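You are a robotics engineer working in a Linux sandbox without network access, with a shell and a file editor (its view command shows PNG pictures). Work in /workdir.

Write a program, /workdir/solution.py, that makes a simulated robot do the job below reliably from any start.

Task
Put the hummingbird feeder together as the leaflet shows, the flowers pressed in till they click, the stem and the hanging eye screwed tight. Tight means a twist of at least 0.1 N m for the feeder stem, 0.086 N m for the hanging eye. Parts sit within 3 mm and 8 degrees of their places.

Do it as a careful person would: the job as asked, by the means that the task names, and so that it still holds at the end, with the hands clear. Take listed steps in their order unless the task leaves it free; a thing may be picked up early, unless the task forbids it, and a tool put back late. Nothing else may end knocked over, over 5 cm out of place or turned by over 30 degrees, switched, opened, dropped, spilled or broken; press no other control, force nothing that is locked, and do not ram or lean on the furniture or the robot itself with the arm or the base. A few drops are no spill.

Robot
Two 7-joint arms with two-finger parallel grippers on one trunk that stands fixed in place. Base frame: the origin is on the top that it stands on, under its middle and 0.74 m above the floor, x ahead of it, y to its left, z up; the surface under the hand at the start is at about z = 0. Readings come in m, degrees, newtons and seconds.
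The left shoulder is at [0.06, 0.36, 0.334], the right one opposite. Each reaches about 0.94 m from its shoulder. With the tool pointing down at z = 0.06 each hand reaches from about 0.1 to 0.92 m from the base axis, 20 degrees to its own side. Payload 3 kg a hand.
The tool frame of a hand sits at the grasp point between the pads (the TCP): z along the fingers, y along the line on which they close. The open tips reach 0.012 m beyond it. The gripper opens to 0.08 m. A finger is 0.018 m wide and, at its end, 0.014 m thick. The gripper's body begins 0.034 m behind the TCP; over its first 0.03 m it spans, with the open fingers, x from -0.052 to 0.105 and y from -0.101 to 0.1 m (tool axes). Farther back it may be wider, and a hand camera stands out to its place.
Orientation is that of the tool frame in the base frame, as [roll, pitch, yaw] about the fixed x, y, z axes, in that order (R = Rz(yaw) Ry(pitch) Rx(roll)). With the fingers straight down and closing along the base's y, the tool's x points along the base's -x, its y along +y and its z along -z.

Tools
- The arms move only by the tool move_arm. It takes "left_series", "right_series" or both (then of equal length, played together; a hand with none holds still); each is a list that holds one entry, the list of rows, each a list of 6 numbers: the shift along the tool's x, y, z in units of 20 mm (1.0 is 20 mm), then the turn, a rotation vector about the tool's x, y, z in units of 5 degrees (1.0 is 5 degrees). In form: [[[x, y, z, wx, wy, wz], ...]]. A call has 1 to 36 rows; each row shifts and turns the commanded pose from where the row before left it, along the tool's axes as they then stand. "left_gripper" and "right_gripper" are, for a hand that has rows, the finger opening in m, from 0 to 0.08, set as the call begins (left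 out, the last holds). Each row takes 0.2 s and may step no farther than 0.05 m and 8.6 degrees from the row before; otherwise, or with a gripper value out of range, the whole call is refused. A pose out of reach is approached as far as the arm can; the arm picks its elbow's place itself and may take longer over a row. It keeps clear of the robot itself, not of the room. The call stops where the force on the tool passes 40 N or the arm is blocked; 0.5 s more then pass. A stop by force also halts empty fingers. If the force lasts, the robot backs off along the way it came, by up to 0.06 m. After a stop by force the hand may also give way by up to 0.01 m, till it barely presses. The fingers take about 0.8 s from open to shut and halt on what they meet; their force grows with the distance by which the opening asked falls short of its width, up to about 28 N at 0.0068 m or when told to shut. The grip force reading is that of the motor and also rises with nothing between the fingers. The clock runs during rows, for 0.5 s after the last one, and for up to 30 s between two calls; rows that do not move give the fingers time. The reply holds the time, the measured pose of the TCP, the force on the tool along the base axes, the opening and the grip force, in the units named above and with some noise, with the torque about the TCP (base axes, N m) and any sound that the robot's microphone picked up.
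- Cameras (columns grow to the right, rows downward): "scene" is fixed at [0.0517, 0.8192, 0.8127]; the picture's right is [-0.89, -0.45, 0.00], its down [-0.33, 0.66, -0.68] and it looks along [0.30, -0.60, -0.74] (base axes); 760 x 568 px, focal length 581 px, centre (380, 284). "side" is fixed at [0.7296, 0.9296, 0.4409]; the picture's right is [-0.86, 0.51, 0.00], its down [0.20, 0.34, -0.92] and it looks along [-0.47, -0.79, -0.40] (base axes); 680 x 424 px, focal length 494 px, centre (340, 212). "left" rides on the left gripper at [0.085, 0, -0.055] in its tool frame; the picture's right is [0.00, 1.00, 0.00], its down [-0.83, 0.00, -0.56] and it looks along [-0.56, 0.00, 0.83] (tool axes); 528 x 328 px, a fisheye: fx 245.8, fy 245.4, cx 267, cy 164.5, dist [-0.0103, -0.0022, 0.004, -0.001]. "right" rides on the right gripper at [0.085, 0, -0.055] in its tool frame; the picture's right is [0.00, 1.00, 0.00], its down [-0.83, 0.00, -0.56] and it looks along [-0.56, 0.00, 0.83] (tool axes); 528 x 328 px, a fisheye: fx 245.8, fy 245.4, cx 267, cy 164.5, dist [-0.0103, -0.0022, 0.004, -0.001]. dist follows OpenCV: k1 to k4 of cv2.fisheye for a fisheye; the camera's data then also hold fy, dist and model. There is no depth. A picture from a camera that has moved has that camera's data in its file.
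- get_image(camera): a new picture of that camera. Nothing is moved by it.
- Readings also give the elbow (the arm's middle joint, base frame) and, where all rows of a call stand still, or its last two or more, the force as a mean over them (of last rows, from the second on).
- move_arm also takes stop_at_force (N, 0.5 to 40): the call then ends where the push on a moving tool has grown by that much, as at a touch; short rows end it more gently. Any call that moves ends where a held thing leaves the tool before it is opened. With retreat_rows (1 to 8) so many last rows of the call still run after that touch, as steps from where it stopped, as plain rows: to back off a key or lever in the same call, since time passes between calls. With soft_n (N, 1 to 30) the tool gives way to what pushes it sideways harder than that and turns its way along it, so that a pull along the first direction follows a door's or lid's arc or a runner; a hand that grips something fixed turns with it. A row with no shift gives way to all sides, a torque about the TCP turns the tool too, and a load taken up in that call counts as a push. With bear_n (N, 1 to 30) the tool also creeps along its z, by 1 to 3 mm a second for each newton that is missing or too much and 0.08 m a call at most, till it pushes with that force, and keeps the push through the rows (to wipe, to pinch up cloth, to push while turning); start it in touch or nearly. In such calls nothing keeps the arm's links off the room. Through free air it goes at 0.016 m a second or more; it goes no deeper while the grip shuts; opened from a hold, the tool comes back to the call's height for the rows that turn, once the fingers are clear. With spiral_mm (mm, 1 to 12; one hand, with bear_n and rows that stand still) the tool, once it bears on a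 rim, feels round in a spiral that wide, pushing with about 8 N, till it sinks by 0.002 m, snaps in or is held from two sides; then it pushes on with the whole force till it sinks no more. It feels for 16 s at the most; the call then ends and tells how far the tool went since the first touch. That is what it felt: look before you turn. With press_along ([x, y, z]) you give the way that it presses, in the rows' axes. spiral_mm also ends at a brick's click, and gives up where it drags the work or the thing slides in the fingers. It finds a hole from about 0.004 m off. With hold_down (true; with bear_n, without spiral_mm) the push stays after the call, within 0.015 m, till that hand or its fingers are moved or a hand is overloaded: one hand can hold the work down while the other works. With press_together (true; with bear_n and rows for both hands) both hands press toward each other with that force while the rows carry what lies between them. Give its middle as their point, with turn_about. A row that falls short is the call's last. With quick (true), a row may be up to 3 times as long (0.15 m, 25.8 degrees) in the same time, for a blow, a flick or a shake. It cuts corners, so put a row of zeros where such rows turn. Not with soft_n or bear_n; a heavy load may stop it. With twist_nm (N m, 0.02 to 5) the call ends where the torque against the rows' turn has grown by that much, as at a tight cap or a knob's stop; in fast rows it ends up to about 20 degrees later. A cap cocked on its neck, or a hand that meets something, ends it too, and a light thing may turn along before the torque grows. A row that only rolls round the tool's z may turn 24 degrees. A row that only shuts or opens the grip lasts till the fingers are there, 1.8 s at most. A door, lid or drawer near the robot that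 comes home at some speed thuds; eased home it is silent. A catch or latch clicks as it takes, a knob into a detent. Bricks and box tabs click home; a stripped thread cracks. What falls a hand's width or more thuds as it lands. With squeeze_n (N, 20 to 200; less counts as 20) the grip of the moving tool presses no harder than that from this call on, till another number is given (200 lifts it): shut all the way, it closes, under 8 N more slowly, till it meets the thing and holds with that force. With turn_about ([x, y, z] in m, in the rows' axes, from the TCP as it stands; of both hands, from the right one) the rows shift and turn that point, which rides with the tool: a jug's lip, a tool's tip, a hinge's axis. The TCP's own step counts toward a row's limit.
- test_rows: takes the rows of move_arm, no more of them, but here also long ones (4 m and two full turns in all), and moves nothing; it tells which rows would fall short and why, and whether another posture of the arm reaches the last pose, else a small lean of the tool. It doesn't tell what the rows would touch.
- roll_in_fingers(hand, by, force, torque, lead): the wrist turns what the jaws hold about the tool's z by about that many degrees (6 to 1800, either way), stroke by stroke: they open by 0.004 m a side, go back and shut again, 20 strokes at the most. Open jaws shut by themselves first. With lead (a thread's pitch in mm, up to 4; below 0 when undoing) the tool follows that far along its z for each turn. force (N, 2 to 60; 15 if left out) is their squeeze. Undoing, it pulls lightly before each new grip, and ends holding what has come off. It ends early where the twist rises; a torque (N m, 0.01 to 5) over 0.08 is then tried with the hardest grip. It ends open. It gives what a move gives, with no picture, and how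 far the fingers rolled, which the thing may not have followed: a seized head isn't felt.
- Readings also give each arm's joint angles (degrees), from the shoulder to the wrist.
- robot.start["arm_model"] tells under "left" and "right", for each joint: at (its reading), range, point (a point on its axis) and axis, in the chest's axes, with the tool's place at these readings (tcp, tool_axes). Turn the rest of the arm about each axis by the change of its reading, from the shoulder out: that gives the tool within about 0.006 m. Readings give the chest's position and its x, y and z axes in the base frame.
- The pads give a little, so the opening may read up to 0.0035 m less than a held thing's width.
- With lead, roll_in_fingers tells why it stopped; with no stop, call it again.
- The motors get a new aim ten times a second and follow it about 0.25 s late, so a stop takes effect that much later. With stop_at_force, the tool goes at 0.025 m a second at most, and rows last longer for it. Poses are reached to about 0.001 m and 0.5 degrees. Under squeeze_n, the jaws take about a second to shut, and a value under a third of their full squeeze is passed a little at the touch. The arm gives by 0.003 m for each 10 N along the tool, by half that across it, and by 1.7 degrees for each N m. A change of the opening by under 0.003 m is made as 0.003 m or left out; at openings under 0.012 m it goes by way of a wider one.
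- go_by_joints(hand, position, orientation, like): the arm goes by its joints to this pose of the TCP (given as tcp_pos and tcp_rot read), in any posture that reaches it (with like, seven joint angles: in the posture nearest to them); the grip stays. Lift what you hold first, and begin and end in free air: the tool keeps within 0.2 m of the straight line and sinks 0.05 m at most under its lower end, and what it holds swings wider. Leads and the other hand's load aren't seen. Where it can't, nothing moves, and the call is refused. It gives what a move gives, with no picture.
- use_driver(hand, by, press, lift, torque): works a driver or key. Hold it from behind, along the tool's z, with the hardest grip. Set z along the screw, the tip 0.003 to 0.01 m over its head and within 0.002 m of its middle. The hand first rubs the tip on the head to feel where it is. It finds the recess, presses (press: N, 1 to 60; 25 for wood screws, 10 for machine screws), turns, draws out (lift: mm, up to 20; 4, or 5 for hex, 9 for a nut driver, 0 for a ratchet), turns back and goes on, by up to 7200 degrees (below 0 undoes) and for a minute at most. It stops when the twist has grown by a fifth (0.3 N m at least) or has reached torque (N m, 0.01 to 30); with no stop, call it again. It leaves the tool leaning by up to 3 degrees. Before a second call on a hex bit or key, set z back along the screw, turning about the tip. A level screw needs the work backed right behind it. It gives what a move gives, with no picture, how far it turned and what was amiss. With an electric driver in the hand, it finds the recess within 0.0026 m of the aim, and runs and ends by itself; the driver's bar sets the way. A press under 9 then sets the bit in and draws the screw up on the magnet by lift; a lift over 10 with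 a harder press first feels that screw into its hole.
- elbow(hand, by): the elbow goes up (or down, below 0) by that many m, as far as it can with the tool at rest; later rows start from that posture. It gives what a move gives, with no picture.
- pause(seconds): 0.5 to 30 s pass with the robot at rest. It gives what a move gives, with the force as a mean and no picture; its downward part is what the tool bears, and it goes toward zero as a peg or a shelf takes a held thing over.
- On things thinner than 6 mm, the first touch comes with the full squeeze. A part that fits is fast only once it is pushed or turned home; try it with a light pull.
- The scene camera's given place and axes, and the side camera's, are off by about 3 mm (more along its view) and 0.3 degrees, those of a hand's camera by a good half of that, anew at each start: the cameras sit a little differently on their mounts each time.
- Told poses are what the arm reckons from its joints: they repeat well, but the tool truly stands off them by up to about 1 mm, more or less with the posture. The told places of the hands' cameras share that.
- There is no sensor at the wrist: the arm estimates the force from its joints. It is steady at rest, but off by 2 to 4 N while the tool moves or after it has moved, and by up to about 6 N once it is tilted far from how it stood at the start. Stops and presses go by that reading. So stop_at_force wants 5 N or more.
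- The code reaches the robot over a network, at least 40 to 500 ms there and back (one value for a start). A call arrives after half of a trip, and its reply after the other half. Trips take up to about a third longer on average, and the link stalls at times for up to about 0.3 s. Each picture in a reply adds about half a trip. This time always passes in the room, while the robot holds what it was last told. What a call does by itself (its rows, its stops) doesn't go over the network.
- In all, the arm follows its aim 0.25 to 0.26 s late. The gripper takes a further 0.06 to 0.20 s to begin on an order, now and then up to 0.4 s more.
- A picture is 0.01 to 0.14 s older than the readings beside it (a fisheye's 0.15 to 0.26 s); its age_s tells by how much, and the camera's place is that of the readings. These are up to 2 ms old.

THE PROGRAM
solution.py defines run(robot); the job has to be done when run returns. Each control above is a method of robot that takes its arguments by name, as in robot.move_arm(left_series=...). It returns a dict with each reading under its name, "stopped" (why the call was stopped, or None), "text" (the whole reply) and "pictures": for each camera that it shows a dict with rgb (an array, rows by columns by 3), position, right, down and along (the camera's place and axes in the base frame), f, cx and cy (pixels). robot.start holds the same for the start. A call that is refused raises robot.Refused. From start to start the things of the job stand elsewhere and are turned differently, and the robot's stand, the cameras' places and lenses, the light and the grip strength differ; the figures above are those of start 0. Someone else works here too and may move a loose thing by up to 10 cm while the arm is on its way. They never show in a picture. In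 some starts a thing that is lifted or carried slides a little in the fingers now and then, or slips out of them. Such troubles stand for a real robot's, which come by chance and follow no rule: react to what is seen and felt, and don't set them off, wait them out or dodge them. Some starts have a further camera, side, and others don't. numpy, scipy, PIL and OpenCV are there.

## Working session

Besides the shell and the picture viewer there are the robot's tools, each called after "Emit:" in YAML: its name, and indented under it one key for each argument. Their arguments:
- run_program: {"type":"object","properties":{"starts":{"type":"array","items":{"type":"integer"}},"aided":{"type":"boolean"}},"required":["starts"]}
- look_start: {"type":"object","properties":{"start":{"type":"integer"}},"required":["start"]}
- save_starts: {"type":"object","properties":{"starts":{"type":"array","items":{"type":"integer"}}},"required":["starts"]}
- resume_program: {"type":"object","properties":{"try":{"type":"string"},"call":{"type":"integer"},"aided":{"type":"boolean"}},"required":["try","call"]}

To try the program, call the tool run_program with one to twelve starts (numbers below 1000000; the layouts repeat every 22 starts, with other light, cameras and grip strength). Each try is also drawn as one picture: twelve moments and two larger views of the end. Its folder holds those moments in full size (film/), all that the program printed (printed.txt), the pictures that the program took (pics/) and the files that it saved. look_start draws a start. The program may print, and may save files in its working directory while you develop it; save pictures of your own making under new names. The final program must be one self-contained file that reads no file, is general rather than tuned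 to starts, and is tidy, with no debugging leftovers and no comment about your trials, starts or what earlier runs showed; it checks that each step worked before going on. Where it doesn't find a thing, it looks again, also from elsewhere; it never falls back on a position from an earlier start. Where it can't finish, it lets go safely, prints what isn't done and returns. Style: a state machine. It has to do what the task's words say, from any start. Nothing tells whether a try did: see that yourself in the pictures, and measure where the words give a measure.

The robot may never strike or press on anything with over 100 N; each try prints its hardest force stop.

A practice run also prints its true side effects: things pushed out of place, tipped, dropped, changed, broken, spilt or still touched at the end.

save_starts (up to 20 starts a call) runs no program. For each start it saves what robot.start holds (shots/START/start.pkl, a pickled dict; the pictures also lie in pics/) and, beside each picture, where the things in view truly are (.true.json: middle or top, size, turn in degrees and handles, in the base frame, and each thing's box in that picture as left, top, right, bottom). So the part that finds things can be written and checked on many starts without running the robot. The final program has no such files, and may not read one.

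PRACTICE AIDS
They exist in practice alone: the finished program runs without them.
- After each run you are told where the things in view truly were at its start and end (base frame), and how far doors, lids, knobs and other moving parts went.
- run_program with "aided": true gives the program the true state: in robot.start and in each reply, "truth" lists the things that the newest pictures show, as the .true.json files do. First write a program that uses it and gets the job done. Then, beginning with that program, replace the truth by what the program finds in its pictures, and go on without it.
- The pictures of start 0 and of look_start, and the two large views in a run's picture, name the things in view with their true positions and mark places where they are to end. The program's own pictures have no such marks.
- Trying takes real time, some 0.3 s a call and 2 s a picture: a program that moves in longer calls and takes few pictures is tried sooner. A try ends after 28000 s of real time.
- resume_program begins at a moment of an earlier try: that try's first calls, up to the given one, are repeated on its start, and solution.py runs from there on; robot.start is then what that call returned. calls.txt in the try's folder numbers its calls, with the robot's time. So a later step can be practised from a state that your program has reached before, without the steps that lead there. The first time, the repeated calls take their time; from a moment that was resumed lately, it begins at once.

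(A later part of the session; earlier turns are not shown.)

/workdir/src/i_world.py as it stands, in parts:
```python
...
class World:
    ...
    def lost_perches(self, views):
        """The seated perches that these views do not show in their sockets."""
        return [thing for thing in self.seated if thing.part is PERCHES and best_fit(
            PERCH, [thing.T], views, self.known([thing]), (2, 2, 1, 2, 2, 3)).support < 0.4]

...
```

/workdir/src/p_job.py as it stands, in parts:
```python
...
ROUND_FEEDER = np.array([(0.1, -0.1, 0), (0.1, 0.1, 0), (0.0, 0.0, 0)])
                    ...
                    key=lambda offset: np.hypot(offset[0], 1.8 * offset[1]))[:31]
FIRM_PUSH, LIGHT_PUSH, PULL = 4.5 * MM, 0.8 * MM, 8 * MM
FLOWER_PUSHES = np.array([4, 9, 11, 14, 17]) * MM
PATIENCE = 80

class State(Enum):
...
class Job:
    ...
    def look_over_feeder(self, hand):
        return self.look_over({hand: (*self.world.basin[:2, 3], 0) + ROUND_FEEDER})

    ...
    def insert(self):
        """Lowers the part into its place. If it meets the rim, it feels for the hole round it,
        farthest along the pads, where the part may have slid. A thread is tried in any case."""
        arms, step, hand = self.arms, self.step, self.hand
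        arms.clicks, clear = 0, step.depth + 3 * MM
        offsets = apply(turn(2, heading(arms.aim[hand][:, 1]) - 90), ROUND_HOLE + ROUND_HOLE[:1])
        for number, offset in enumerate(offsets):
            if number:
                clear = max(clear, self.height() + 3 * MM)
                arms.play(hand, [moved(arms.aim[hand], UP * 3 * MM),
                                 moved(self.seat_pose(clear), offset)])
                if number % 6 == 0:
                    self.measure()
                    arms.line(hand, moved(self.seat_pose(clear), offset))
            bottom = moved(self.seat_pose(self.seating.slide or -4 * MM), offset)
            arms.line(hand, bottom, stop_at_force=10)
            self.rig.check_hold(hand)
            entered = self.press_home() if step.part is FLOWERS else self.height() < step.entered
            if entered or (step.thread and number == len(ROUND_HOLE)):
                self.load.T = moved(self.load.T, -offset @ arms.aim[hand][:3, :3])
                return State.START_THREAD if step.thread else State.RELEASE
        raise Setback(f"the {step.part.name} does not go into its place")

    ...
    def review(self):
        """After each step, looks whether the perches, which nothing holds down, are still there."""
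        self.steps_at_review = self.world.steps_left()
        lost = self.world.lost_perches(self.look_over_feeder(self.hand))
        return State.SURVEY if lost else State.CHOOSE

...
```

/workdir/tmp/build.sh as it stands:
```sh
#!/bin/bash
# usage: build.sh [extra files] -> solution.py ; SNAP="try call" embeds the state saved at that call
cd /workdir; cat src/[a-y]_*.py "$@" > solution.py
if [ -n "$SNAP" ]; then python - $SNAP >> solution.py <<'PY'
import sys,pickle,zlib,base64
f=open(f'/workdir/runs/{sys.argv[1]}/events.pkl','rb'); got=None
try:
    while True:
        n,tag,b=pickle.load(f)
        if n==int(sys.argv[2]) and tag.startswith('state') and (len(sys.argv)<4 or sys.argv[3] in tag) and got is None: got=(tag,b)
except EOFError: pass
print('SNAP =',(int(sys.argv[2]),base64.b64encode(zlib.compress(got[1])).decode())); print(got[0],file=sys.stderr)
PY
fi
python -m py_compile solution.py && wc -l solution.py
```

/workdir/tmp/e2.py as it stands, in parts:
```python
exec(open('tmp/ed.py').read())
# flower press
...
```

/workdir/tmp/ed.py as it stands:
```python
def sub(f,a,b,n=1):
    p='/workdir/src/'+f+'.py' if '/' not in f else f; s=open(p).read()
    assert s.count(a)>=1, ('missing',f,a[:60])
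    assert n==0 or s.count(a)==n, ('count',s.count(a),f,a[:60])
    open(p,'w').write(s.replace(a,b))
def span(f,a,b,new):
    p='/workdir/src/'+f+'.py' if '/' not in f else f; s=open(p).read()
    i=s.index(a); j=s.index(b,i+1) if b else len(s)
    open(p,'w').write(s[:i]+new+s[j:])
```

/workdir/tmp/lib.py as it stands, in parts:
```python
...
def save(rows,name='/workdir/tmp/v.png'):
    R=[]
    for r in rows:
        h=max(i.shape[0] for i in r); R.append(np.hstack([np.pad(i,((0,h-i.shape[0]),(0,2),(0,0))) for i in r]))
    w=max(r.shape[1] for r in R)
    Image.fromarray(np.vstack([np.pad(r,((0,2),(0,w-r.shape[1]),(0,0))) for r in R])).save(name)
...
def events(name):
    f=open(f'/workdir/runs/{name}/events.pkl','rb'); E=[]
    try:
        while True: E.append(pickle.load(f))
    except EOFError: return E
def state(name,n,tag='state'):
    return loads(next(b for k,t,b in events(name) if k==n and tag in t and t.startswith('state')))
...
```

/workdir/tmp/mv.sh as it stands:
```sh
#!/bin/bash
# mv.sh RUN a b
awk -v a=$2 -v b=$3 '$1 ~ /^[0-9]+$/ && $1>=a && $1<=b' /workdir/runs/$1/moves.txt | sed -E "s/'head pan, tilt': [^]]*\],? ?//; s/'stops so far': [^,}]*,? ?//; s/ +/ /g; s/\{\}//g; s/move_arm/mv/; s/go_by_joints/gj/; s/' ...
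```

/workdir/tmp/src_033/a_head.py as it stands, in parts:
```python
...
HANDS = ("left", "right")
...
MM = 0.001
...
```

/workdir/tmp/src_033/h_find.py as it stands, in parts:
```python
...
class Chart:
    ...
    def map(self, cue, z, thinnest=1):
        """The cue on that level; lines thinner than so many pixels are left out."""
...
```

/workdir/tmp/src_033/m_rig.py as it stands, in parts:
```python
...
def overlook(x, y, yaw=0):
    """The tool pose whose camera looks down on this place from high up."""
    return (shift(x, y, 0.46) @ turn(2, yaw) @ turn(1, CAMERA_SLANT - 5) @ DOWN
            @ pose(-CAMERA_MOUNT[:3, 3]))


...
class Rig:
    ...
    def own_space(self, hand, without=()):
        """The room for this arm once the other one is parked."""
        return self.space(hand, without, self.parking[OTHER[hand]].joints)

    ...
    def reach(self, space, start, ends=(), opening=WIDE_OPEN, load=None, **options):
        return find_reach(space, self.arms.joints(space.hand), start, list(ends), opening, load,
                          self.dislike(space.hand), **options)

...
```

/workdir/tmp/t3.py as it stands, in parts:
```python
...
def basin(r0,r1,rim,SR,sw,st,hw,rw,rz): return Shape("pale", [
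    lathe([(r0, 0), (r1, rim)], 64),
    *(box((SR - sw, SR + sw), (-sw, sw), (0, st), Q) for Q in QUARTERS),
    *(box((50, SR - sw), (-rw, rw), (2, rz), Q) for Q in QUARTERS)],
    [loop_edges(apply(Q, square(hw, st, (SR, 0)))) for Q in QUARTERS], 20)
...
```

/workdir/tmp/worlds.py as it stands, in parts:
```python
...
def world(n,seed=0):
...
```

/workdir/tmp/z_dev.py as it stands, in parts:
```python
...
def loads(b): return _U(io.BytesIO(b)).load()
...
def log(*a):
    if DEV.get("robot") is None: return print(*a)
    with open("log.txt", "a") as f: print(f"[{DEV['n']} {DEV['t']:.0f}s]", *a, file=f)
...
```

```bash
cd /workdir; tmp/mv.sh 035_start220 294 310 200; grep -n "^\[30[0-7]" runs/035_start220/log.txt | cut -c1-220 | head -30; ls runs/035_start220/pics | sed -n 1,200p | grep -E "^(29[5-9]|30[0-9]|31[0-9])" | grep png
```

```text
294 gj right  [300.3 291.1 77.7] F [-0.8 -2.4 0.2] M [ 0.17 -0.07 -0.32] gap 79.9 0.1 
295 gj right  [265.6 362.2 166.8] F [ 0.7 -0.7 -2.4] M [-0.1 0.32 -0.18] gap 79.9 0.0 
296 gj right  [265.2 362. 76.8] F [0.5 0.4 1.2] M [-0.04 0.15 -0.07] gap 79.9 0.0 
297 pause {seconds: 0.5} 
299 mv right {right_gripper: 0.05} [240.2 367. 46.7] F [ 1.2 -0.8 0.1] M [ 0.02 0.08 -0.17] gap 50.0 0.1 
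300 mv right {stop_at_force: 10} [221. 370.7 23.6] F [ 0.3 -1.4 1. ] M [ 0.3 -0.04 -0.21] gap 50.0 0.0 
301 mv right {squeeze_n: 200, right_gripper: 0.0} [220.9 370.7 23.7] F [ 0.4 -1.8 1.2] M [ 0.25 -0.02 -0.21] gap 33.1 44.0 
302 mv right  [219.4 369.1 86.2] F [ -1.3 0.9 -17.6] M [ 0.22 -0.85 -0.3 ] gap 33.1 43.7 
303 pause {seconds: 0.5} 
305 mv right  [219.7 370.6 119.7] F [-0.6 -0.5 0.3] M [ 0. -0.08 -0.15] gap 0.0 34.4 stopped in row 1 (right hand): the held thing left the tool; the comma {stopped in row 1 (right hand): the held thi
306 mv right  [219.5 370.3 149.2] F [-0.7 0.4 -1. ] M [-0.05 0.06 0.03] gap 0.0 34.2 
307 gj right  [449.6 67.4 284.4] F [-0.5 -0.2 -0.1] M [ 0.01 0.1 -0.11] gap 0.0 34.5 
308 mv right  [449.6 67.4 284.5] F [ 0.2 -0.8 0.4] M [ 0. 0.08 -0.05] gap 0.0 33.6 
309 mv right {right_gripper: 0.008} [449.7 67.4 284.5] F [ 0.3 -0.8 0.3] M [ 0. 0.09 -0.04] gap 7.9 0.1 
310 mv right {stop_at_force: 15} [470.1 70.8 324.7] F [-0.5 0.3 -0.7] M [-0.03 -0.09 -0.07] gap 7.9 0.1 
104:[304 433s]   fit | COVER d[-1.37  0.94 -0.1 ] r[ 1.   -0.45  0.68] sup[0.06] n[13]
105:[304 433s]   fit | COVER d[-1.69  0.68 -1.48] r[ 0.93 -2.06  0.53] sup[0.14] n[30]
106:[304 433s]   fit | COVER d[ 2.29 -0.62  1.96] r[ 0.75  2.55 -0.06] sup[0.14] n[30]
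107:[304 433s]   fit | COVER d[ 2.22  0.57 -8.7 ] r[  0.91 -21.12  -0.02] sup[0.65] n[134]
108:[304 433s]   fit | COVER d[-1.26  1.31 -4.86] r[ 3.39 -9.06  1.28] sup[0.73] n[149]
109:[304 433s]   fit | COVER d[ 2.29  0.55 -4.48] r[  0.71 -20.98   3.3 ] sup[0.69] n[140]
110:[304 433s]   fit | COVER d[-1.12  0.21 -1.32] r[ -1.44 -10.47   0.16] sup[0.13] n[27]
111:[304 433s]   fit | COVER d[ 0.5   0.93 -2.52] r[ 3.07 -9.17  2.29] sup[0.72] n[147]
112:[304 433s]   fit | COVER d[ 4.13  0.15 -2.15] r[  0.63 -21.09   3.77] sup[0.69] n[140]
113:[304 433s]   fit | COVER d[ 0.6  -0.3  -0.24] r[-1.58 -9.32  0.03] sup[0.14] n[29]
114:[304 433s]   fit | COVER d[ 1.06  0.88 -6.6 ] r[ 3.46 -9.12  0.96] sup[0.74] n[151]
115:[304 433s]   fit | COVER d[-1.69  0.68 -1.48] r[ 0.93 -2.06  0.53] sup[0.14] n[30]
116:[304 433s]   fit | COVER d[-0.25  0.11 -0.79] r[-1.63 -7.17 -1.09] sup[0.12] n[26]
117:[304 433s]   fit | COVER d[ 2.87  0.51 -4.33] r[ 3.44 -9.07  1.1 ] sup[0.74] n[150]
118:[304 433s]   fit | COVER d[-0.62  0.06 -0.56] r[ 0.52  1.28 -0.22] sup[0.15] n[32]
119:[304 433s]   fit | COVER d[ 1.11 -0.47 -0.4 ] r[-2.09 -4.29 -1.99] sup[0.13] n[28]
120:[304 433s]   fit | COVER d[ 3.35  0.43 -8.41] r[ 3.49 -9.13  0.84] sup[0.76] n[155]
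121:[304 433s]   fit | COVER d[-0.14  0.22 -2.83] r[ 0.88 -0.    0.51] sup[0.12] n[26]
122:[304 433s]   fit | COVER d[-0.4   0.24  0.01] r[-0.53 -1.24 -0.48] sup[0.09] n[21]
123:[304 433s]   fit | COVER d[ 5.18  0.07 -6.1 ] r[ 3.49 -9.14  0.85] sup[0.76] n[156]
124:[304 433s]   fit | COVER d[ 1.62 -0.2  -1.36] r[1.04 0.72 0.55] sup[0.12] n[26]
125:[304 433s]   fit | COVER d[ 1.17 -0.18  0.88] r[-0.27  0.42 -0.57] sup[0.1] n[23]
126:[304 433s] FETCH -> ALIGN right cpu 2
127:[304 433s] ALIGN -> HAND_OVER  cpu 0
128:[304 433s] HAND_OVER -> PUT_DOWN  cpu 3
129:[304 433s] PUT_DOWN SETBACK there is no room to lay the feeder cover down 
130:[305 438s] RECOVER -> CHOOSE  cpu 0
131:[305 438s] CHOOSE -> ALIGN  cpu 0
132:[305 438s] ALIGN -> HAND_OVER  cpu 0
133:[305 438s] HAND_OVER -> PUT_DOWN  cpu 3
```

```bash
cd /workdir; cat src/g_parts.py; cat tmp/z_dev.py | head -80
```

```text
# --------------------------------------------------------------------------------------------
# The parts of the kit and the ways to hold them
# --------------------------------------------------------------------------------------------

class Grip:
    """The tool's pose in the frame of the part, the width between the pads, and a rating. With a
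    fitting grip the part can be seated; it still holds if the tool stays back by spare."""

    def __init__(self, T, width, cost, fitting, spare):
        self.T, self.width, self.cost, self.fitting, self.spare = T, width, cost, fitting, spare

    def backed(self, by):
        return Grip(self.T @ shift(z=-by), self.width, self.cost + 80 * by, self.fitting, 0.0)


def grips(at, width, spins, leans, cost=0.0, fitting=False, back=None, spare=4, skew=np.eye(4)):
    """Grips that come down the z axis of the frame at (mm) and close along its y, spun about
    that z and leaning about that y. With back, the finger tips stay that far above its origin."""
    found = []
    for spin, lean in product(spins, leans):
        T = turn(1, lean) @ DOWN @ shift(z=-3 * MM * abs(np.sin(np.radians(lean))))
        if back is not None:
            T[2, 3] = (back + max(-12 * T[2, 2], -4) + 9 * abs(T[2, 0])) * MM
        T = pose(at[:3, 3] * MM, at[:3, :3]) @ turn(2, spin) @ T @ skew
        found.append(Grip(T, width * MM, cost + 0.25 * (min(abs(lean), 60) / 45) ** 2, fitting,
                          spare * MM))
    return found


def orientations(period, step, most_tilt):
    """Turns that cover all the ways in which a part with this symmetry about z can lie."""
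    count = int(41253 / step ** 2)
    tilts = np.degrees(np.arccos(np.linspace(1, -1, count)))
    leanings = (turn(2, np.arange(count) * 137.508) @ turn(1, tilts)
                @ turn(2, np.arange(count) * -137.508))[tilts <= most_tilt]
    rolls = turn(2, np.arange(0, max(period, 1), step))
    return (leanings[:, None] @ rolls).reshape(-1, 4, 4)


class Part:
    """A kind of part. Its outline is the same after a turn of period degrees about its z (0: any
    turn); twists are the turns that only its holes tell apart."""

    def __init__(self, name, shape, period, holds, step=15, most_tilt=180, twists=(), slide=0.0):
        self.name, self.shape, self.period, self.grips = name, shape, period, holds
        self.turns = orientations(period, step, most_tilt)[:, :3, :3].astype(np.float32)
        self.twists = twists
        self.slide = slide * MM
        self.cell = max(np.linalg.norm(s.corners - shape.middle, axis=1).max()
                        for s in shape.solids) / 14
        self.dots = (thinned(np.concatenate([s.surface(self.cell) for s in shape.solids]),
                             0.8 * self.cell) - shape.middle).astype(np.float32)


ALL_ROUND, BOTH_WAYS, SIDES = range(0, 360, 15), (0, 180), (0, 90, 180, 270)
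COARSE_ROUND = range(0, 360, 30)
FLIP = turn(0, 180)
BAR = shift(PERCH_BAR_X, 0, PERCH_BAR_Z)

BASINS = Part("feeder basin", BASIN, 90, grips(
    shift(z=BASIN_RIM), 16, SIDES, range(-30, 31, 15), back=4), 30, 0)

PERCHES = Part("perch", PERCH, 360, [
    *grips(shift(z=PERCH_PEG), 12.2, BOTH_WAYS, range(-48, 49, 8), 0, True, 1.5, 8),
    *grips(shift(z=PERCH_PEG) @ FLIP, 8.3, SIDES, range(-90, 91, 15), 0.1, back=3.5),
    *grips(shift(z=26), 12.2, BOTH_WAYS, (-180, -150, -120, -90, -70, 70, 90, 120, 150), 0.4),
    *(grip for side in (-90, 90) for grip in grips(
        BAR @ turn(0, side), 5.8, range(0, 360, 45), range(-75, 76, 25), 0.3, back=6, spare=7)),
    *grips(BAR, 44, BOTH_WAYS, range(-180, 180, 20), 1.2, spare=9)])

FLOWERS = Part("feeding flower", FLOWER, 60, [
    *grips(shift(z=FLOWER_DISC), 13.4, ALL_ROUND, range(-50, 51, 10), fitting=True, back=0.8),
    *grips(shift(z=FLOWER_PEG) @ FLIP, 8, COARSE_ROUND, range(-90, 91, 15), 0.1, back=1),
    *grips(shift(z=FLOWER_DISC), 13.4, COARSE_ROUND, (-90, -70, 70, 90), 0.5, back=0.8)])

COVERS = Part("feeder cover", COVER, 0, grips(
    shift(z=COVER_PLATE), 34, ALL_ROUND, range(-40, 41, 10), fitting=True, back=2), 7, 45,
    turn(2, np.arange(0, 90, 3)))

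STEMS = Part("feeder stem", STEM, 0, [
    *grips(shift(z=STEM_TOP - 24), 5.8, ALL_ROUND, (0,), fitting=True),
    *grips(shift(z=STEM_COLLAR - 30), 11.6, ALL_ROUND, (-120, -105, -90, 90, 105, 120))], 5)

GUARDS = Part("rain guard", GUARD, 0, [
    *grips(shift(z=GUARD_DOME), 29.8, ALL_ROUND, (-48, 48), fitting=True, back=2),
    *grips(shift(z=GUARD_DOME), 29.8, ALL_ROUND, (-24, 0, 24), 1.0, True, 2)],
    most_tilt=0, slide=38)

BEADS = Part("bead", BEAD, 0, [
    *(grip for at in (np.eye(4), shift(z=BEAD_TOP) @ FLIP) for grip in grips(
        at, 24.8, COARSE_ROUND, (-20, 0, 20), fitting=at[2, 2] > 0, back=2)),
    *grips(shift(z=BEAD_TOP / 2), 24.8, COARSE_ROUND, (-90, -60, 60, 90), 0.3),
    *grips(shift(z=BEAD_TOP / 2) @ turn(0, 90), 18, (0,), COARSE_ROUND, 0.3)],
    twists=orientations(0, 12, 90), slide=20)

MOATS = Part("ant moat", MOAT, 0, [
    *grips(np.eye(4), 51.6, ALL_ROUND, range(-30, 31, 15), fitting=True, back=6),
    *grips(shift(z=MOAT_RIM) @ FLIP, 51.2, COARSE_ROUND, (-30, 0, 30), 0.1, back=10),
    *grips(shift(z=14), 51.4, COARSE_ROUND, (-120, -90, -60, 60, 90, 120), 0.2)], slide=5)

EYES = Part("hanging eye", EYE, 180, [
    *grips(shift(z=EYE_NUT), 4.2, BOTH_WAYS, (0,), fitting=True, back=2.5),
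    *grips(shift(z=EYE_NUT) @ FLIP, 24, COARSE_ROUND, range(-120, 121, 15), back=0.5),
    *grips(shift(z=EYE_RING_Z + 3), 4.2, BOTH_WAYS, (-90, -60, -30, 30, 60, 90), 0.5)])


class Thread:
    """How many turns a part takes, the grips to run it down with, and those to tighten it with.
    The pads slip at about the squeeze times half the width that they hold, and that has to be
    well over the twist that counts as tight: 0.3 N m at the stem's collar and at the eye's nut."""

    def __init__(self, turns, running, firm):
        self.degrees, self.running, self.firm = 360.0 * turns, running, firm


PITCH, SQUEEZE = 0.9 * MM, 28
EYE_NUT_GRIPS = grips(shift(z=EYE_NUT - 1.5), 24, COARSE_ROUND, (0,), spare=0)
EYE_THREAD = Thread(6, EYE_NUT_GRIPS, EYE_NUT_GRIPS)
STEM_THREAD = Thread(4, grips(shift(z=STEM_TOP - 22), 5.8, COARSE_ROUND, (0,), spare=0),
                     grips(shift(z=STEM_COLLAR - 1.6), 21.4, ALL_ROUND, (50, 60), spare=0))


class Step:
    """A step of the leaflet: the part goes to each of the places, given in the frame of the base.
    It may be spun by these turns. Depth above its seat it first could touch, and entered above
    it, it can no longer fall off (all in mm)."""

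    def __init__(self, part, base, places, spins, depth, entered, thread=None):
        self.part, self.base, self.spins, self.thread = part, base, spins, thread
        self.places = [pose(T[:3, 3] * MM, T[:3, :3]) for T in places]
        self.depth, self.entered = depth * MM, entered * MM


ANY_SPIN = list(turn(2, np.arange(0, 360, 20)))
FLOWER_SINKS = 8.0
GUARD_SEAT = 46.0
BEAD_SEAT = GUARD_SEAT + GUARD_TOP
MOAT_SEAT = BEAD_SEAT + BEAD_TOP
EYE_SEAT = 142.7

STEPS = [
    Step(PERCHES, BASIN, PERCH_SEATS, [np.eye(4)], PERCH_PEG, 13),
    Step(COVERS, BASIN, [shift(z=BASIN_RIM)], QUARTERS, STUD_TOP - BASIN_RIM, 17),
    Step(FLOWERS, COVER, [Q @ shift(PORT_RADIUS, 0, COVER_PLATE - FLOWER_SINKS) for Q in QUARTERS],
         ANY_SPIN, FLOWER_SINKS + 1, 5.5),
    Step(STEMS, COVER, [shift(z=POST_TOP - BASIN_RIM)], ANY_SPIN, STUD_TOP - POST_TOP, 6,
         STEM_THREAD),
    Step(GUARDS, STEM, [shift(z=GUARD_SEAT)], ANY_SPIN, STEM_TOP - GUARD_SEAT, 67),
    Step(BEADS, STEM, [shift(z=BEAD_SEAT)], ANY_SPIN, STEM_TOP - BEAD_SEAT, 48),
    Step(MOATS, STEM, [shift(z=MOAT_SEAT)], ANY_SPIN, STEM_TOP - MOAT_SEAT, 31),
    Step(EYES, MOAT, [shift(z=EYE_SEAT - MOAT_SEAT)], ANY_SPIN, STEM_TOP - EYE_SEAT, 6.9,
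         EYE_THREAD)]


# ---- dev harness
import pickle, time, io, base64, zlib, traceback, os
np.set_printoptions(precision=2, suppress=True, linewidth=200)
NAMED = {k: v for k, v in list(globals().items()) if isinstance(v, (Shape, Part))}
for _p in (PERCHES, FLOWERS, COVERS, STEMS, GUARDS, BEADS, MOATS, EYES):
    NAMED.update({f"{_p.name}#{i}": g for i, g in enumerate(_p.grips)})
for _k, _t in (("stemthread", STEM_THREAD), ("eyethread", EYE_THREAD)):
    NAMED.update({f"{_k}#{i}": g for i, g in enumerate(_t.running + _t.firm)})
NAMED.update({f"step{i}": s for i, s in enumerate(STEPS)}); NAMED.update({f"state{s.name}": s for s in State})
CLASSES = {k: v for k, v in list(globals().items()) if isinstance(v, type) and v.__module__ == Job.__module__}
NAMED.update(CLASSES)
IDS = {id(v): k for k, v in NAMED.items()}
class _P(pickle.Pickler):
    def persistent_id(self, o):
        if DEV.get("robot") is not None and o is DEV["robot"]: return "robot"
        if id(o) in IDS: return IDS[id(o)]
        if isinstance(o, View): return ("view", dict(o.__dict__, rgb=o.rgb.astype(np.uint8), cues={}))
        if isinstance(o, dict) and "pictures" in o and o["pictures"]: return ("dict", {k: v for k, v in o.items() if k != "pictures"})
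class _U(pickle.Unpickler):
    def persistent_load(self, k):
        if k == "robot": return DEV.get("robot")
        if isinstance(k, tuple):
            if k[0] == "dict": return k[1]
            v = View.__new__(View); v.__dict__.update(k[1]); v.rgb = v.rgb.astype(np.float32); return v
        return NAMED[k]
def dumps(o): f = io.BytesIO(); _P(f).dump(o); return f.getvalue()
def loads(b): return _U(io.BytesIO(b)).load()
DEV = dict(n=0, t=0, job=None)
def log(*a):
    if DEV.get("robot") is None: return print(*a)
    with open("log.txt", "a") as f: print(f"[{DEV['n']} {DEV['t']:.0f}s]", *a, file=f)
def keep(tag, o):
    if DEV.get("robot") is None: return
    with open("events.pkl", "ab") as f: pickle.dump((DEV["n"], tag, dumps(o)), f)
_call = Arms.call
def _logged(self, control, **kw):
    try: r = _call(self, control, **kw)
    except Setback as e:
        log("REFUSED", e, kw.get("hand"), self.joints(kw["hand"]) if "hand" in kw else "", np.round(kw.get("like", 0))); raise
    DEV["n"] += 1; DEV["t"] = r.get("t", DEV["t"])
    if r.get("truth"): DEV["truth"] = r["truth"]
    if control == "test_rows" and "fall short" in r["text"]: log("TEST", r["text"][:200])
    if control not in ("get_image", "test_rows"):
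        h = kw.get("hand") or next((x for x in HANDS if x + "_series" in kw), None)
        opts = {k: (round(v, 4) if isinstance(v, float) else v) for k, v in kw.items() if k not in ("hand", "position", "orientation", "like") and "series" not in k}
        extra = {k: v for k, v in r.items() if k not in ("t", "text", "pictures", "truth", "stopped") and "joints allow" not in k and not any(k.endswith(e) for e in ("tcp_pos", "tcp_rot", "ft_force", "wrist_torque", "finger_gap", "gripper_force", "joint angles", "elbow", "mean force")) and not k.startswith("chest")}
        with open("moves.txt", "a") as f:
            print(DEV["n"], control, h or "", opts, *((np.array(r[h + "_tcp_pos"]) * 1000, "F", np.array(r[h + "_ft_force"]), "M", np.array(r[h + "_wrist_torque"]), "gap %.1f" % (r[h + "_finger_gap"] * 1000), r[h + "_gripper_force"]) if h else ()), (r["stopped"] or "")[:70], extra or "", file=f)
        with open("texts.txt", "a") as f: print(DEV["n"], r.get("text"), file=f)
    return r
Arms.call = _logged
_refine = refine
def refine(fits, views, blockers=(), *a, **k):
    r = _refine(fits, views, blockers, *a, **k)
    job = DEV["job"]
    if job and job.state.name in ("ALIGN", "CHECK", "FETCH", "HAND_OVER", "INSERT", "START_THREAD", "SCREW", "RELEASE", "RAKE", "TIGHTEN", "CHECK_SCREW") and fits[0].stiffness[0, 0] != 1 / (8 * MM):
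        log("  fit", *(f"| {IDS.get(id(f.shape))} d{f.drift()[:3] * 1000} r{np.degrees(f.drift()[3:])} sup{f.supports} n{f.counts}" for f in fits))
        keep("fit", (fits, views, blockers))
    return r
def _wrap(name):
    inner = getattr(Job, name)
    def method(self):
        keep("state " + name, self); c = time.process_time()
        try:
            nxt = inner(self)
        except Exception as e:
            DEV.setdefault("setbacks", []).append(f"{DEV['n']} {name}: {e}")
            log(name.upper(), "SETBACK", e, "" if isinstance(e, Setback) else traceback.format_exc()); raise
        log(name.upper(), "->", nxt.name, (self.thing.part.name, self.thing.centre.round(3), "tilt %.0f" % angle(self.thing.T[:3, 2], UP)) if name == "inspect" and self.thing else (self.hand if name == "fetch" else ""), "cpu %.0f" % (time.process_time() - c))
        return nxt
    setattr(Job, name, method)
def instrument():
    for s in State:
        if hasattr(Job, s.name.lower()): _wrap(s.name.lower())
_survey = World.survey
def _survey2(self, views, *a, **k):
    keep("survey", views); r = _survey(self, views, *a, **k)
    log("  survey", [(t.part.name[-6:], *(t.centre[:2] * 1000).round().astype(int).tolist()) for t in self.loose]); return r
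```

```bash
cd /workdir; ls runs/035_start220/pics | head -5; ls runs/035_start220/pics | wc -l; cat tmp/s2.py; sed -n 80,140p tmp/z_dev.py
```

```text
000_left.json
000_left.png
000_right.json
000_right.png
000_scene.json
642
exec(open('tmp/lib.py').read())
# last fit at each call, first shape only, raw + overlay
name=sys.argv[1]; calls=list(map(int,sys.argv[2:])); last={}
for k,t,b in events(name):
    if t=='fit' and k in calls: last[k]=b
ims=[]
for k in calls:
    fits,views,bl=loads(last[k]); f=fits[0]
    for v in views[:2]:
        half=1.5*min(f.shape.radius,0.1)*246/np.linalg.norm(v.eye-apply(f.T,f.shape.middle))
        ims.append(overlay(v,f.shape,f.T,280,half,blockers=list(bl)+[(o.shape,o.T) for o in fits if o is not f],text=str(k)))
grid(ims,4)
    log("  survey", [(t.part.name[-6:], *(t.centre[:2] * 1000).round().astype(int).tolist()) for t in self.loose]); return r
World.survey = _survey2
SNAP = None
def run(robot):
    DEV["robot"] = robot; instrument()
    if SNAP:
        DEV["n"] = SNAP[0]; job = loads(zlib.decompress(base64.b64decode(SNAP[1]))); job.arms.readings.update(robot.start)
    else:
        job = Job(robot)
    DEV["job"] = job
    try:
        job.run()
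    except Exception:
        log(traceback.format_exc()); print(traceback.format_exc()[-400:])
    keep("state end", job)
    print("seated", len(job.world.seated), "t %.0f" % DEV["t"], "cpu %.0f" % time.process_time(), [x[:70] for x in DEV.get("setbacks", [])[:5]], len(DEV.get("setbacks", [])))

_play = Arms.play
def _play2(self, hand, poses, opening=None, **o):
    ok = _play(self, hand, poses, opening, **o)
    if ok and DEV.get("robot") is not None:
        D = self.tool(hand) @ inv(poses[-1])
        with open("moves.txt", "a") as f: print("      off aim", (self.tool(hand)[:3, 3] - poses[-1][:3, 3]) * 1000, np.degrees(rotvec(D[:3, :3])), file=f)
    return ok
Arms.play = _play2


def _yaws(self, tag):
    if not (DEV.get("robot") is not None and DEV["robot"].start.get("truth")): return
    keep_ = self.arms.reply, self.arms.resting
    self.arms.call('get_image', camera='scene'); self.arms.reply, self.arms.resting = keep_
    y = {t['name'].split()[-1]: (t['yaw'], t['centre']) for t in DEV['truth'] if t['name'] in ('feeder basin', 'feeder stem', 'hanging eye')}
    s = ['TRUE', tag]
    if 'basin' in y: s += ['basin %.1f' % y['basin'][0], 'off', (np.array(y['basin'][1][:2]) - self.world.basin[:2, 3]) * 1000, 'dyaw %.1f' % wrap(y['basin'][0] - heading(self.world.basin[:, 0]), 90)]
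    if 'stem' in y and 'basin' in y: s += ['stem-basin %.1f z %.4f' % (wrap(y['stem'][0] - y['basin'][0]), y['stem'][1][2])]
    if 'eye' in y and 'stem' in y and self.step.part is EYES: s += ['eye-stem %.1f z %.4f' % (wrap(y['eye'][0] - y['stem'][0]), y['eye'][1][2])]
    log(*s)
_stroke = Job.stroke
def _stroke2(self, axis, degrees, push, **o):
    if self.state is State.START_THREAD: _yaws(self, 'engage')
    r = _stroke(self, axis, degrees, push, **o)
    _yaws(self, 'stroke %.0f/%.0f grip %.0f' % (r, degrees, self.arms.readings[self.hand + '_gripper_force'])); return r
Job.stroke = _stroke2
```

```bash
cd /workdir; export OMP_NUM_THREADS=1 OPENBLAS_NUM_THREADS=1; cat > tmp/t60.py <<'E'
exec(open('tmp/lib.py').read())
name=sys.argv[1]; calls=list(map(int,sys.argv[2:])); last={}
for k,t,b in events(name):
    if t=='fit' and k in calls: last[k]=b
from PIL import Image
ims=[]
for k in calls:
    fits,views,bl=loads(last[k])
    for v in views[:2]: ims.append(v.rgb.astype(np.uint8))
W=sum(i.shape[1] for i in ims[:2])
rows=[np.hstack((ims[i:i+2]+[np.zeros_like(ims[0])])[:2]) for i in range(0,len(ims),2)]
Image.fromarray(np.vstack(rows)).save('tmp/v.png')
E
python tmp/t60.py 035_start220 298 304
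```

```text
(no output)
```

View /workdir/tmp/v.png

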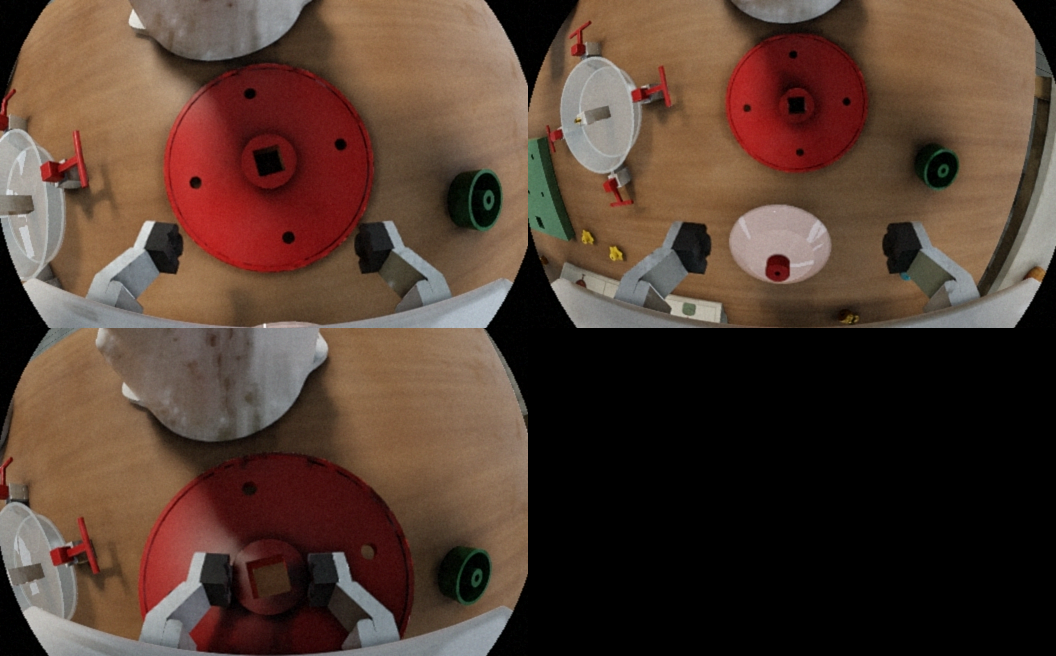

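```bash
cd /workdir; export OMP_NUM_THREADS=1 OPENBLAS_NUM_THREADS=1; grep -H "REVIEW SETBACK" runs/035*/log.txt; cat tmp/lib.py | head -40; cat > tmp/t61.py <<'E'
exec(open('tmp/lib.py').read())
import re,glob
for f in sorted(glob.glob('runs/035*/log.txt')):
    name=f.split('/')[1]
    for line in open(f):
        m=re.match(r'\[(\d+) \d+s\] REVIEW SETBACK',line)
        if m:
            job=state(name,int(m[1]),'review') if 0 else None
            for k,t,b in events(name):
                if t=='state review' and k<=int(m[1]): last=b
            job=loads(last); rig=job.rig
            print(name,m[1],job.hand,job.world.basin[:2,3])
            for hand in HANDS:
                sp=rig.own_space(hand)
                print('  ',hand,[bool(rig.reach(sp,overlook(*p))) for p in (*job.world.basin[:2,3],0)+ROUND_FEEDER])
E
python tmp/t61.py
```

```text
runs/035_start224/log.txt:[492 850s] REVIEW SETBACK the arms find no place to look from 
runs/035_start232/log.txt:[451 882s] REVIEW SETBACK the arms find no place to look from 
runs/035_start232/log.txt:[518 1013s] REVIEW SETBACK the arms find no place to look from 
runs/035_start235/log.txt:[1021 1389s] REVIEW SETBACK the arms find no place to look from 
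import glob,pickle,time,sys,json
for _f in sorted(glob.glob('/workdir/src/[a-y]_*.py')): exec(compile(open(_f).read(),_f,'exec'))
from PIL import Image
np.set_printoptions(precision=3,suppress=True,linewidth=200)
def save(rows,name='/workdir/tmp/v.png'):
    R=[]
    for r in rows:
        h=max(i.shape[0] for i in r); R.append(np.hstack([np.pad(i,((0,h-i.shape[0]),(0,2),(0,0))) for i in r]))
    w=max(r.shape[1] for r in R)
    Image.fromarray(np.vstack([np.pad(r,((0,2),(0,w-r.shape[1]),(0,0))) for r in R])).save(name)
def grid(ims,cols,name='/workdir/tmp/v.png'): save([ims[i:i+cols] for i in range(0,len(ims),cols)],name)
def overlay(view,shape,T,size=300,half=None,blockers=(),text='',cue=None):
    rows=contour_rows(shape,T,view,blockers,2)
    c=view.project(apply(T,shape.middle))
    uv=view.project(rows[:,:3])
    if half is None: half=max(np.abs(uv-c).max()+6,12) if len(uv) else 60
    s=size/(2*half); M=np.array([[s,0,size/2-s*c[0]],[0,s,size/2-s*c[1]]])
    src=(255*(view.rgb/255)**0.8) if cue is None else np.dstack([view.cue(cue)*255]*3)
    im=cv2.warpAffine(src.astype(np.uint8),M,(size,size),flags=cv2.INTER_CUBIC)
    for p,r in zip(uv,rows):
        q=(M@[*p,1]*16).round().astype(int)
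        cv2.circle(im,tuple(q),14,(0,255,0) if r[7]>0.3 and abs(r[6])<1 else (0,80,255),-1,cv2.LINE_AA,4)
    cv2.putText(im,text,(2,12),0,0.42,(255,255,255),1)
    return im
def start(n): return pickle.load(open(f'/workdir/shots/{n}/start.pkl','rb'))
def data(name): 
    D=pickle.load(open(f'/workdir/runs/{name}/shots.pkl','rb')); return D

def mkview(s):
    h=s['hand'];o=HANDS[h=='left'];T=s['pose'][h]
    bl=[(PALM_BODY,T)]+[(FINGER_SHADOW,T@F) for F in finger_poses(s['gap'][h])]+hand_shapes(s['pose'][o],s['gap'][o])+FIXTURES
    return View(s['pic'],T@s['mount'],bl,np.concatenate([robot_balls(k,s['q'][k],0.08)[0] for k in HANDS]))
exec(open('/workdir/tmp/z_dev.py').read())
def events(name):
    f=open(f'/workdir/runs/{name}/events.pkl','rb'); E=[]
    try:
        while True: E.append(pickle.load(f))
    except EOFError: return E
def state(name,n,tag='state'):
    return loads(next(b for k,t,b in events(name) if k==n and tag in t and t.startswith('state')))
035_start224 492 right [0.34 0.2 ]
   left [True, True, True]
   right [True, False, True]
035_start232 451 left [ 0.35 -0.25]
   left [False, True, True]
   right [True, True, True]
035_start232 518 left [ 0.35 -0.25]
   left [False, True, True]
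   right [True, True, True]
035_start235 1021 right [0.32 0.2 ]
   left [True, True, True]
   right [True, False, True]
```

```bash
cd /workdir; grep -h "SETBACK" runs/03[3-5]_*/log.txt | sed -E 's/^\[[0-9]+ [0-9]+s\] //' | sort | uniq -c | sort -rn | head -30; cat > tmp/e.py <<'E'
exec(open('tmp/ed.py').read())
sub('p_job','''        lost = self.world.lost_perches(self.look_over_feeder(self.hand))
        return State.SURVEY if lost else State.CHOOSE''','''        nearer = "left" if self.world.basin[1, 3] > 0 else "right"
        lost = self.world.lost_perches(self.look_over_feeder(nearer))
        return State.SURVEY if lost else State.CHOOSE''')
sub('p_job','''            arms.line(hand, bottom, stop_at_force=10)''','''            arms.line(hand, bottom, GENTLE_STEP, stop_at_force=10)''')
sub('p_job','''FIRM_PUSH, LIGHT_PUSH, PULL = 4.5 * MM, 0.8 * MM, 8 * MM
''','''FIRM_PUSH, LIGHT_PUSH, PULL = 4.5 * MM, 0.8 * MM, 8 * MM
GENTLE_STEP = 3.5 * MM
''')
E
python tmp/e.py; grep -n "GENTLE_STEP" src/*.py
```

```text
      5 INSPECT SETBACK the feeding flower cannot be made out 
      4 REVIEW SETBACK the arms find no place to look from 
      4 PUT_DOWN SETBACK the right arm has no way for its next move 
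      2 SCREW SETBACK the hand has no room to turn the hanging eye 
      2 PUT_DOWN SETBACK there is no room to lay the feeder cover down 
      2 HAND_OVER SETBACK the hanging eye has left the fingers 
      2 FETCH SETBACK the feeder stem has left the fingers 
      1 SURVEY SETBACK the right arm has no way for its next move 
      1 SURVEY SETBACK the feeder cover has left the fingers 
      1 PUT_DOWN SETBACK the feeder stem has left the fingers 
      1 INSPECT SETBACK the rain guard cannot be made out 
      1 INSPECT SETBACK the left arm has no way for its next move 
      1 INSPECT SETBACK the ant moat cannot be made out 
      1 INSERT SETBACK the feeding flower does not go into its place 
      1 HAND_OVER SETBACK the fingers met something at the hanging eye 
      1 FETCH SETBACK the perch has left the fingers 
      1 FETCH SETBACK the fingers missed the perch 
      1 FETCH SETBACK the fingers met something at the feeding flower 
      1 CHOOSE SETBACK no feeding flower is to be seen 
      1 ALIGN SETBACK the hanging eye has left the fingers 
      1 ALIGN SETBACK the feeder cover and its place cannot be made out 
src/p_job.py:26:GENTLE_STEP = 3.5 * MM
src/p_job.py:450:            arms.line(hand, bottom, GENTLE_STEP, stop_at_force=10)
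```

```bash
cd /workdir; cat src/i_world.py
```

```text
# --------------------------------------------------------------------------------------------
# What is known about the table
# --------------------------------------------------------------------------------------------

SMALL_PARTS = {"red": ((PERCHES,), 30 * MM), "brass": ((FLOWERS, EYES), 21 * MM),
               "green": ((BEADS, MOATS), 34 * MM)}
LUMP = Shape("dark", [lathe([(30, -12), (30, 28)], 10)], spacing=20)
UNSEEN = Shape("dark", [box((130, 800), (-1000, 1000), (0, 160)), Solid(
    [(x, y, z) for y in (-1000, 1000) for x, z in ((520, 0), (640, 270), (800, 270), (800, 0))])],
    spacing=300)
NEXT_TABLE = Shape("dark", [box((-300, 900), (0, 600), (0, 250))], spacing=300)


class Thing:
    """A part at a pose, or, unless posed, just a patch of colour that may be one of some kinds.
    A part on a thread is not fast till it is tight; it has so many degrees yet to turn."""

    def __init__(self, kinds, T, posed=True):
        self.kinds, self.T, self.posed = kinds, T, posed
        self.fast, self.to_turn = True, 0.0

    @property
    def part(self):
        return self.kinds[0]

    @property
    def centre(self):
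        return apply(self.T, self.part.shape.middle) if self.posed else self.T[:3, 3]

    @property
    def small(self):
        return self.part not in (COVERS, GUARDS, STEMS)

    def body(self):
        return self.part.shape if self.posed else LUMP, self.T


class World:
    """The poses of the leaflet, the block and the basin, the loose parts and the seated ones, and
    the loose part that is stuck where no hand can take it, if one is to be raked out."""

    def __init__(self):
        self.leaflet = self.block = self.basin = None
        self.ends = None
        self.loose, self.seated = [], []
        self.stuck = None

    @property
    def wall(self):
        return 0.76 if self.leaflet is None else self.leaflet[0, 3] + LEAFLET_DEPTH * MM + 0.01

    def count(self, part):
        return sum(thing.part is part and thing.fast for thing in self.seated)

    def steps_left(self):
        return [step for step in STEPS if self.count(step.part) < len(step.places)]

    def wanted(self, kinds):
        return tuple(part for part in kinds if any(step.part is part for step in self.steps_left()))

    def base(self, step):
        """The pose of what the part of this step goes on."""
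        return next(T for shape, T in self.feeder() if shape is step.base)

    def feeder(self):
        return [(BASIN, self.basin)] + [thing.body() for thing in self.seated]

    def free_places(self, step):
        taken = [thing.T[:3, 3] for thing in self.seated if thing.part is step.part]
        return [place for place in step.places if all(
            np.linalg.norm(apply(self.base(step), place[:3, 3]) - p) > 0.02 for p in taken)]

    def seat(self, thing, step):
        """Counts the loose thing as seated if it lies in one of the step's free places."""
        for place, spin in product(self.free_places(step), step.spins):
            seat = self.base(step) @ place @ spin
            off = inv(seat) @ thing.T
            if step.spins is ANY_SPIN:
                seat = seat @ turn(2, heading(off[:, 0]))
            apart = apply(thing.T, step.part.shape.middle) - apply(seat, step.part.shape.middle)
            if np.linalg.norm(apart) < 3 * MM and gap_between(seat, thing.T)[1] < 8:
                thing.T = seat
                self.loose.remove(thing)
                self.seated.append(thing)
                return True
        return False

    def known(self, without=()):
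        """The (shape, pose) of everything whose pose is known."""
        fixed = [(LEAFLET, self.leaflet), (BLOCK, self.block), (BASIN, self.basin)]
        return [(shape, T) for shape, T in fixed if T is not None and shape not in without] + [
            thing.body() for thing in self.seated + self.loose
            if thing.posed and thing not in without]

    def obstacles(self, without=()):
        found = self.known(without) + [thing.body() for thing in self.loose
                                       if not thing.posed and thing not in without]
        if self.ends is None:
            return found + [(UNSEEN, np.eye(4))]
        return found + [(NEXT_TABLE, shift(y=self.ends[0] - 0.7)),
                        (NEXT_TABLE, shift(y=self.ends[1] + 0.1))]

    def ground(self, xy):
        """The height of what a loose part lies on at these places."""
        points = np.concatenate([xy, np.full(np.shape(xy)[:-1] + (1,), 0.01)], axis=-1)
        z = np.zeros(points.shape[:-1])
        if self.block is not None:
            z[BLOCK.distance(apply(inv(self.block), points)) < 0] = BLOCK_TOP * MM
        if self.count(COVERS):
            z[np.linalg.norm(xy - self.basin[:2, 3], axis=-1) < 0.076] = (
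                BASIN_RIM + COVER_PLATE) * MM
        return z

    def move_feeder(self, D, point):
        """Moves the basin and all that is seated on it as D moves that point of the feeder; it
        stays level and on the table."""
        former = self.basin
        self.basin = moved(wound(former, point, -heading(D[:, 0])), apply(D, point) - point)
        self.basin[2, 3] = np.clip(self.basin[2, 3], -MM, MM)
        for thing in self.seated:
            thing.T = self.basin @ inv(former) @ thing.T

    def chart(self, views, colour=None, without=(), **region):
        """A chart of the robot's own table, without the leaflet and the known things of a colour."""
        hidden = [(shape, T) for shape, T in self.known(without)
                  if shape.colour == colour or shape is LEAFLET]
        chart = Chart(views, hidden, **region)
        chart.valid = (chart.xy[..., 1] > self.ends[0]) & (chart.xy[..., 1] < self.ends[1])
        for shape, T in hidden:
            if shape in (LEAFLET, BLOCK, COVER):
                chart.valid &= ~chart.covered(shape, T, T[2, 3] + 2 * MM, 8 * MM)
        return chart

    def survey(self, views):
        """Finds everything anew in views of the whole table."""
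        used = [thing.part for thing in self.seated]
        self.loose, self.leaflet, self.block = [], None, None
        self.ends = table_ends(Chart(views))
        chart = self.chart(views)
        self.leaflet, self.block = (fit.T if fit else None
                                    for fit in (find_leaflet(chart), find_block(chart)))
        chart = self.chart(views)
        self.locate_feeder(chart)
        if all(thing.fast for thing in self.seated):
            for thing in self.lost_perches(views):
                self.seated.remove(thing)
        if COVERS not in used:
            self.add(COVERS, find_cover(chart))
        if GUARDS not in used:
            self.add(GUARDS, find_guard(self.chart(views, "red"), self.known()))
        if STEMS not in used:
            chart = self.chart(views, "brass")
            self.add(STEMS, find_standing_stem(chart, self.ground, self.known())
                     or find_lying_stem(chart, self.ground, self.known()))
        self.restock(views)

    def add(self, part, fit):
        if fit:
            self.loose.append(Thing((part,), fit.T))

    def locate_feeder(self, chart):
        T = find_covered_basin(chart) if self.count(COVERS) else find_basin(chart)
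        if T is None:
            raise Setback("the basin is not to be seen")
        if self.basin is None:
            self.basin = frame(T[:3, 3], UP, T[:3, 1])
        self.move_feeder(self.feeder_motion(T), self.basin[:3, 3])
        if self.count(COVERS):
            self.follow_feeder(chart.views)

    def feeder_motion(self, T):
        """How the basin has moved if it is seen at this pose. It looks the same after a quarter
        turn, and is likelier to have been taken along clockwise than the other way."""
        likely = self.basin @ turn(2, -20)
        return min(T @ QUARTERS, key=lambda T: gap_between(T, likely)[1]) @ inv(self.basin)

    def follow_feeder(self, views):
        """Corrects the pose of the feeder by its cover and perches; tells by how many degrees it
        has turned clockwise."""
        blockers = [body for body in self.known() if body[0] not in (BASIN, COVER, PERCH)]
        for spins in ((0, 6, 12), range(0, 90, 6)):
            fit = best_fit(COVER_AND_PERCHES, [self.basin @ turn(2, -a) for a in spins], views,
                           blockers)
            if fit.support > 0.55:
                break
        if fit.support < 0.3:
            raise Setback("the feeder cannot be made out")
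        D = self.feeder_motion(fit.T)
        self.move_feeder(D, apply(self.basin, COVER_AND_PERCHES.middle))
        return -heading(D[:, 0])

    def lost_perches(self, views):
        """The seated perches that these views do not show in their sockets."""
        return [thing for thing in self.seated if thing.part is PERCHES and best_fit(
            PERCH, [thing.T], views, self.known([thing]), (2, 2, 1, 2, 2, 3)).support < 0.4]

    def restock(self, views, middle=None, radius=0.13):
        """Lists the patches of colour that no known thing explains, all over the table or round
        a point, and strikes off the small things that are plainly gone."""
        region = {} if middle is None else dict(low=middle[:2] - radius - 0.04,
                                                high=middle[:2] + radius + 0.04)

        def within(point):
            return middle is None or np.linalg.norm((point - middle)[:2]) < radius

        for thing in self.loose:
            thing.kinds = self.wanted(thing.kinds) or thing.kinds
        for colour, (kinds, size) in SMALL_PARTS.items():
            kinds = self.wanted(kinds)
            if not kinds:
                continue
            small = [thing for thing in self.loose if thing.part in kinds and within(thing.centre)]
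            chart = self.chart(views, colour, small, **region)
            z = self.ground(chart.xy) + 0.012
            image = chart.map(colour, z, 3)
            for thing in small:
                if chart.area(image, thing.centre, 0.7 * size) < 25 and all(
                        view.seen(thing.centre[None], self.known([thing]))[0] for view in views):
                    self.loose.remove(thing)
            listed = [thing for thing in self.loose if thing.part in kinds]
            for spot in filter(within, chart.spots(image, z, size)):
                if all(np.linalg.norm((thing.centre - spot)[:2]) > size for thing in listed):
                    self.loose.append(Thing(kinds, pose(spot), posed=False))
                    continue
                thing = min(listed, key=lambda thing: np.linalg.norm((thing.centre - spot)[:2]))
                if not thing.posed:
                    thing.T = pose(spot)

    def identify(self, thing, views):
        """Finds out what the thing is and how it lies; tells whether the views show that. Unless
        they show it well, it may still be of its other kinds."""
        blockers = self.known([thing])
        ground = float(self.ground(thing.centre[:2]))
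        fits = [find_pose(part, thing.centre, views, blockers, ground, [thing.T][:thing.posed])
                for part in thing.kinds]
        fit, part = max(zip(fits, thing.kinds), key=lambda pair: pair[0].score * pair[0].support)
        if fit.support < 0.4 or fit.purities.mean() < 0.3:
            return False
        sure = fit.support > 0.6 and fit.purities.mean() > 0.5
        thing.kinds = (part, *(other for other in thing.kinds if other is not part and not sure))
        thing.T, thing.posed = self.rested(part, fit.T), True
        self.loose = [other for other in self.loose if other.posed or thing.small
                      or shape_gap(as_balls([other.centre], 0), [thing.body()]) > 0.01]
        return True

    def rested(self, part, T):
        """The pose, made level and set on the ground if it is nearly so."""
        about = pose(part.shape.middle)
        if part is BEADS and T[2, 2] < 0:
            T = T @ about @ FLIP @ inv(about)
        if angle(T[:3, 2], UP * np.sign(T[2, 2])) < {PERCHES: 0, STEMS: 0, BEADS: 15}.get(part, 5):
            T = frame(apply(T, part.shape.middle), UP * np.sign(T[2, 2]), T[:3, 1]) @ inv(about)
        corners = apply(T, part.shape.corners)
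        lowest = corners[np.argmin(corners[:, 2])]
        drop = lowest[2] - self.ground(lowest[:2])
        return moved(T, -UP * drop) if abs(drop) < 3 * MM else T
```

```bash
cd /workdir; tmp/build.sh tmp/z_dev.py; python -c "import ast;ast.parse(open('solution.py').read())"; wc -l solution.py
```

```text
3152 solution.py
3152 solution.py
```

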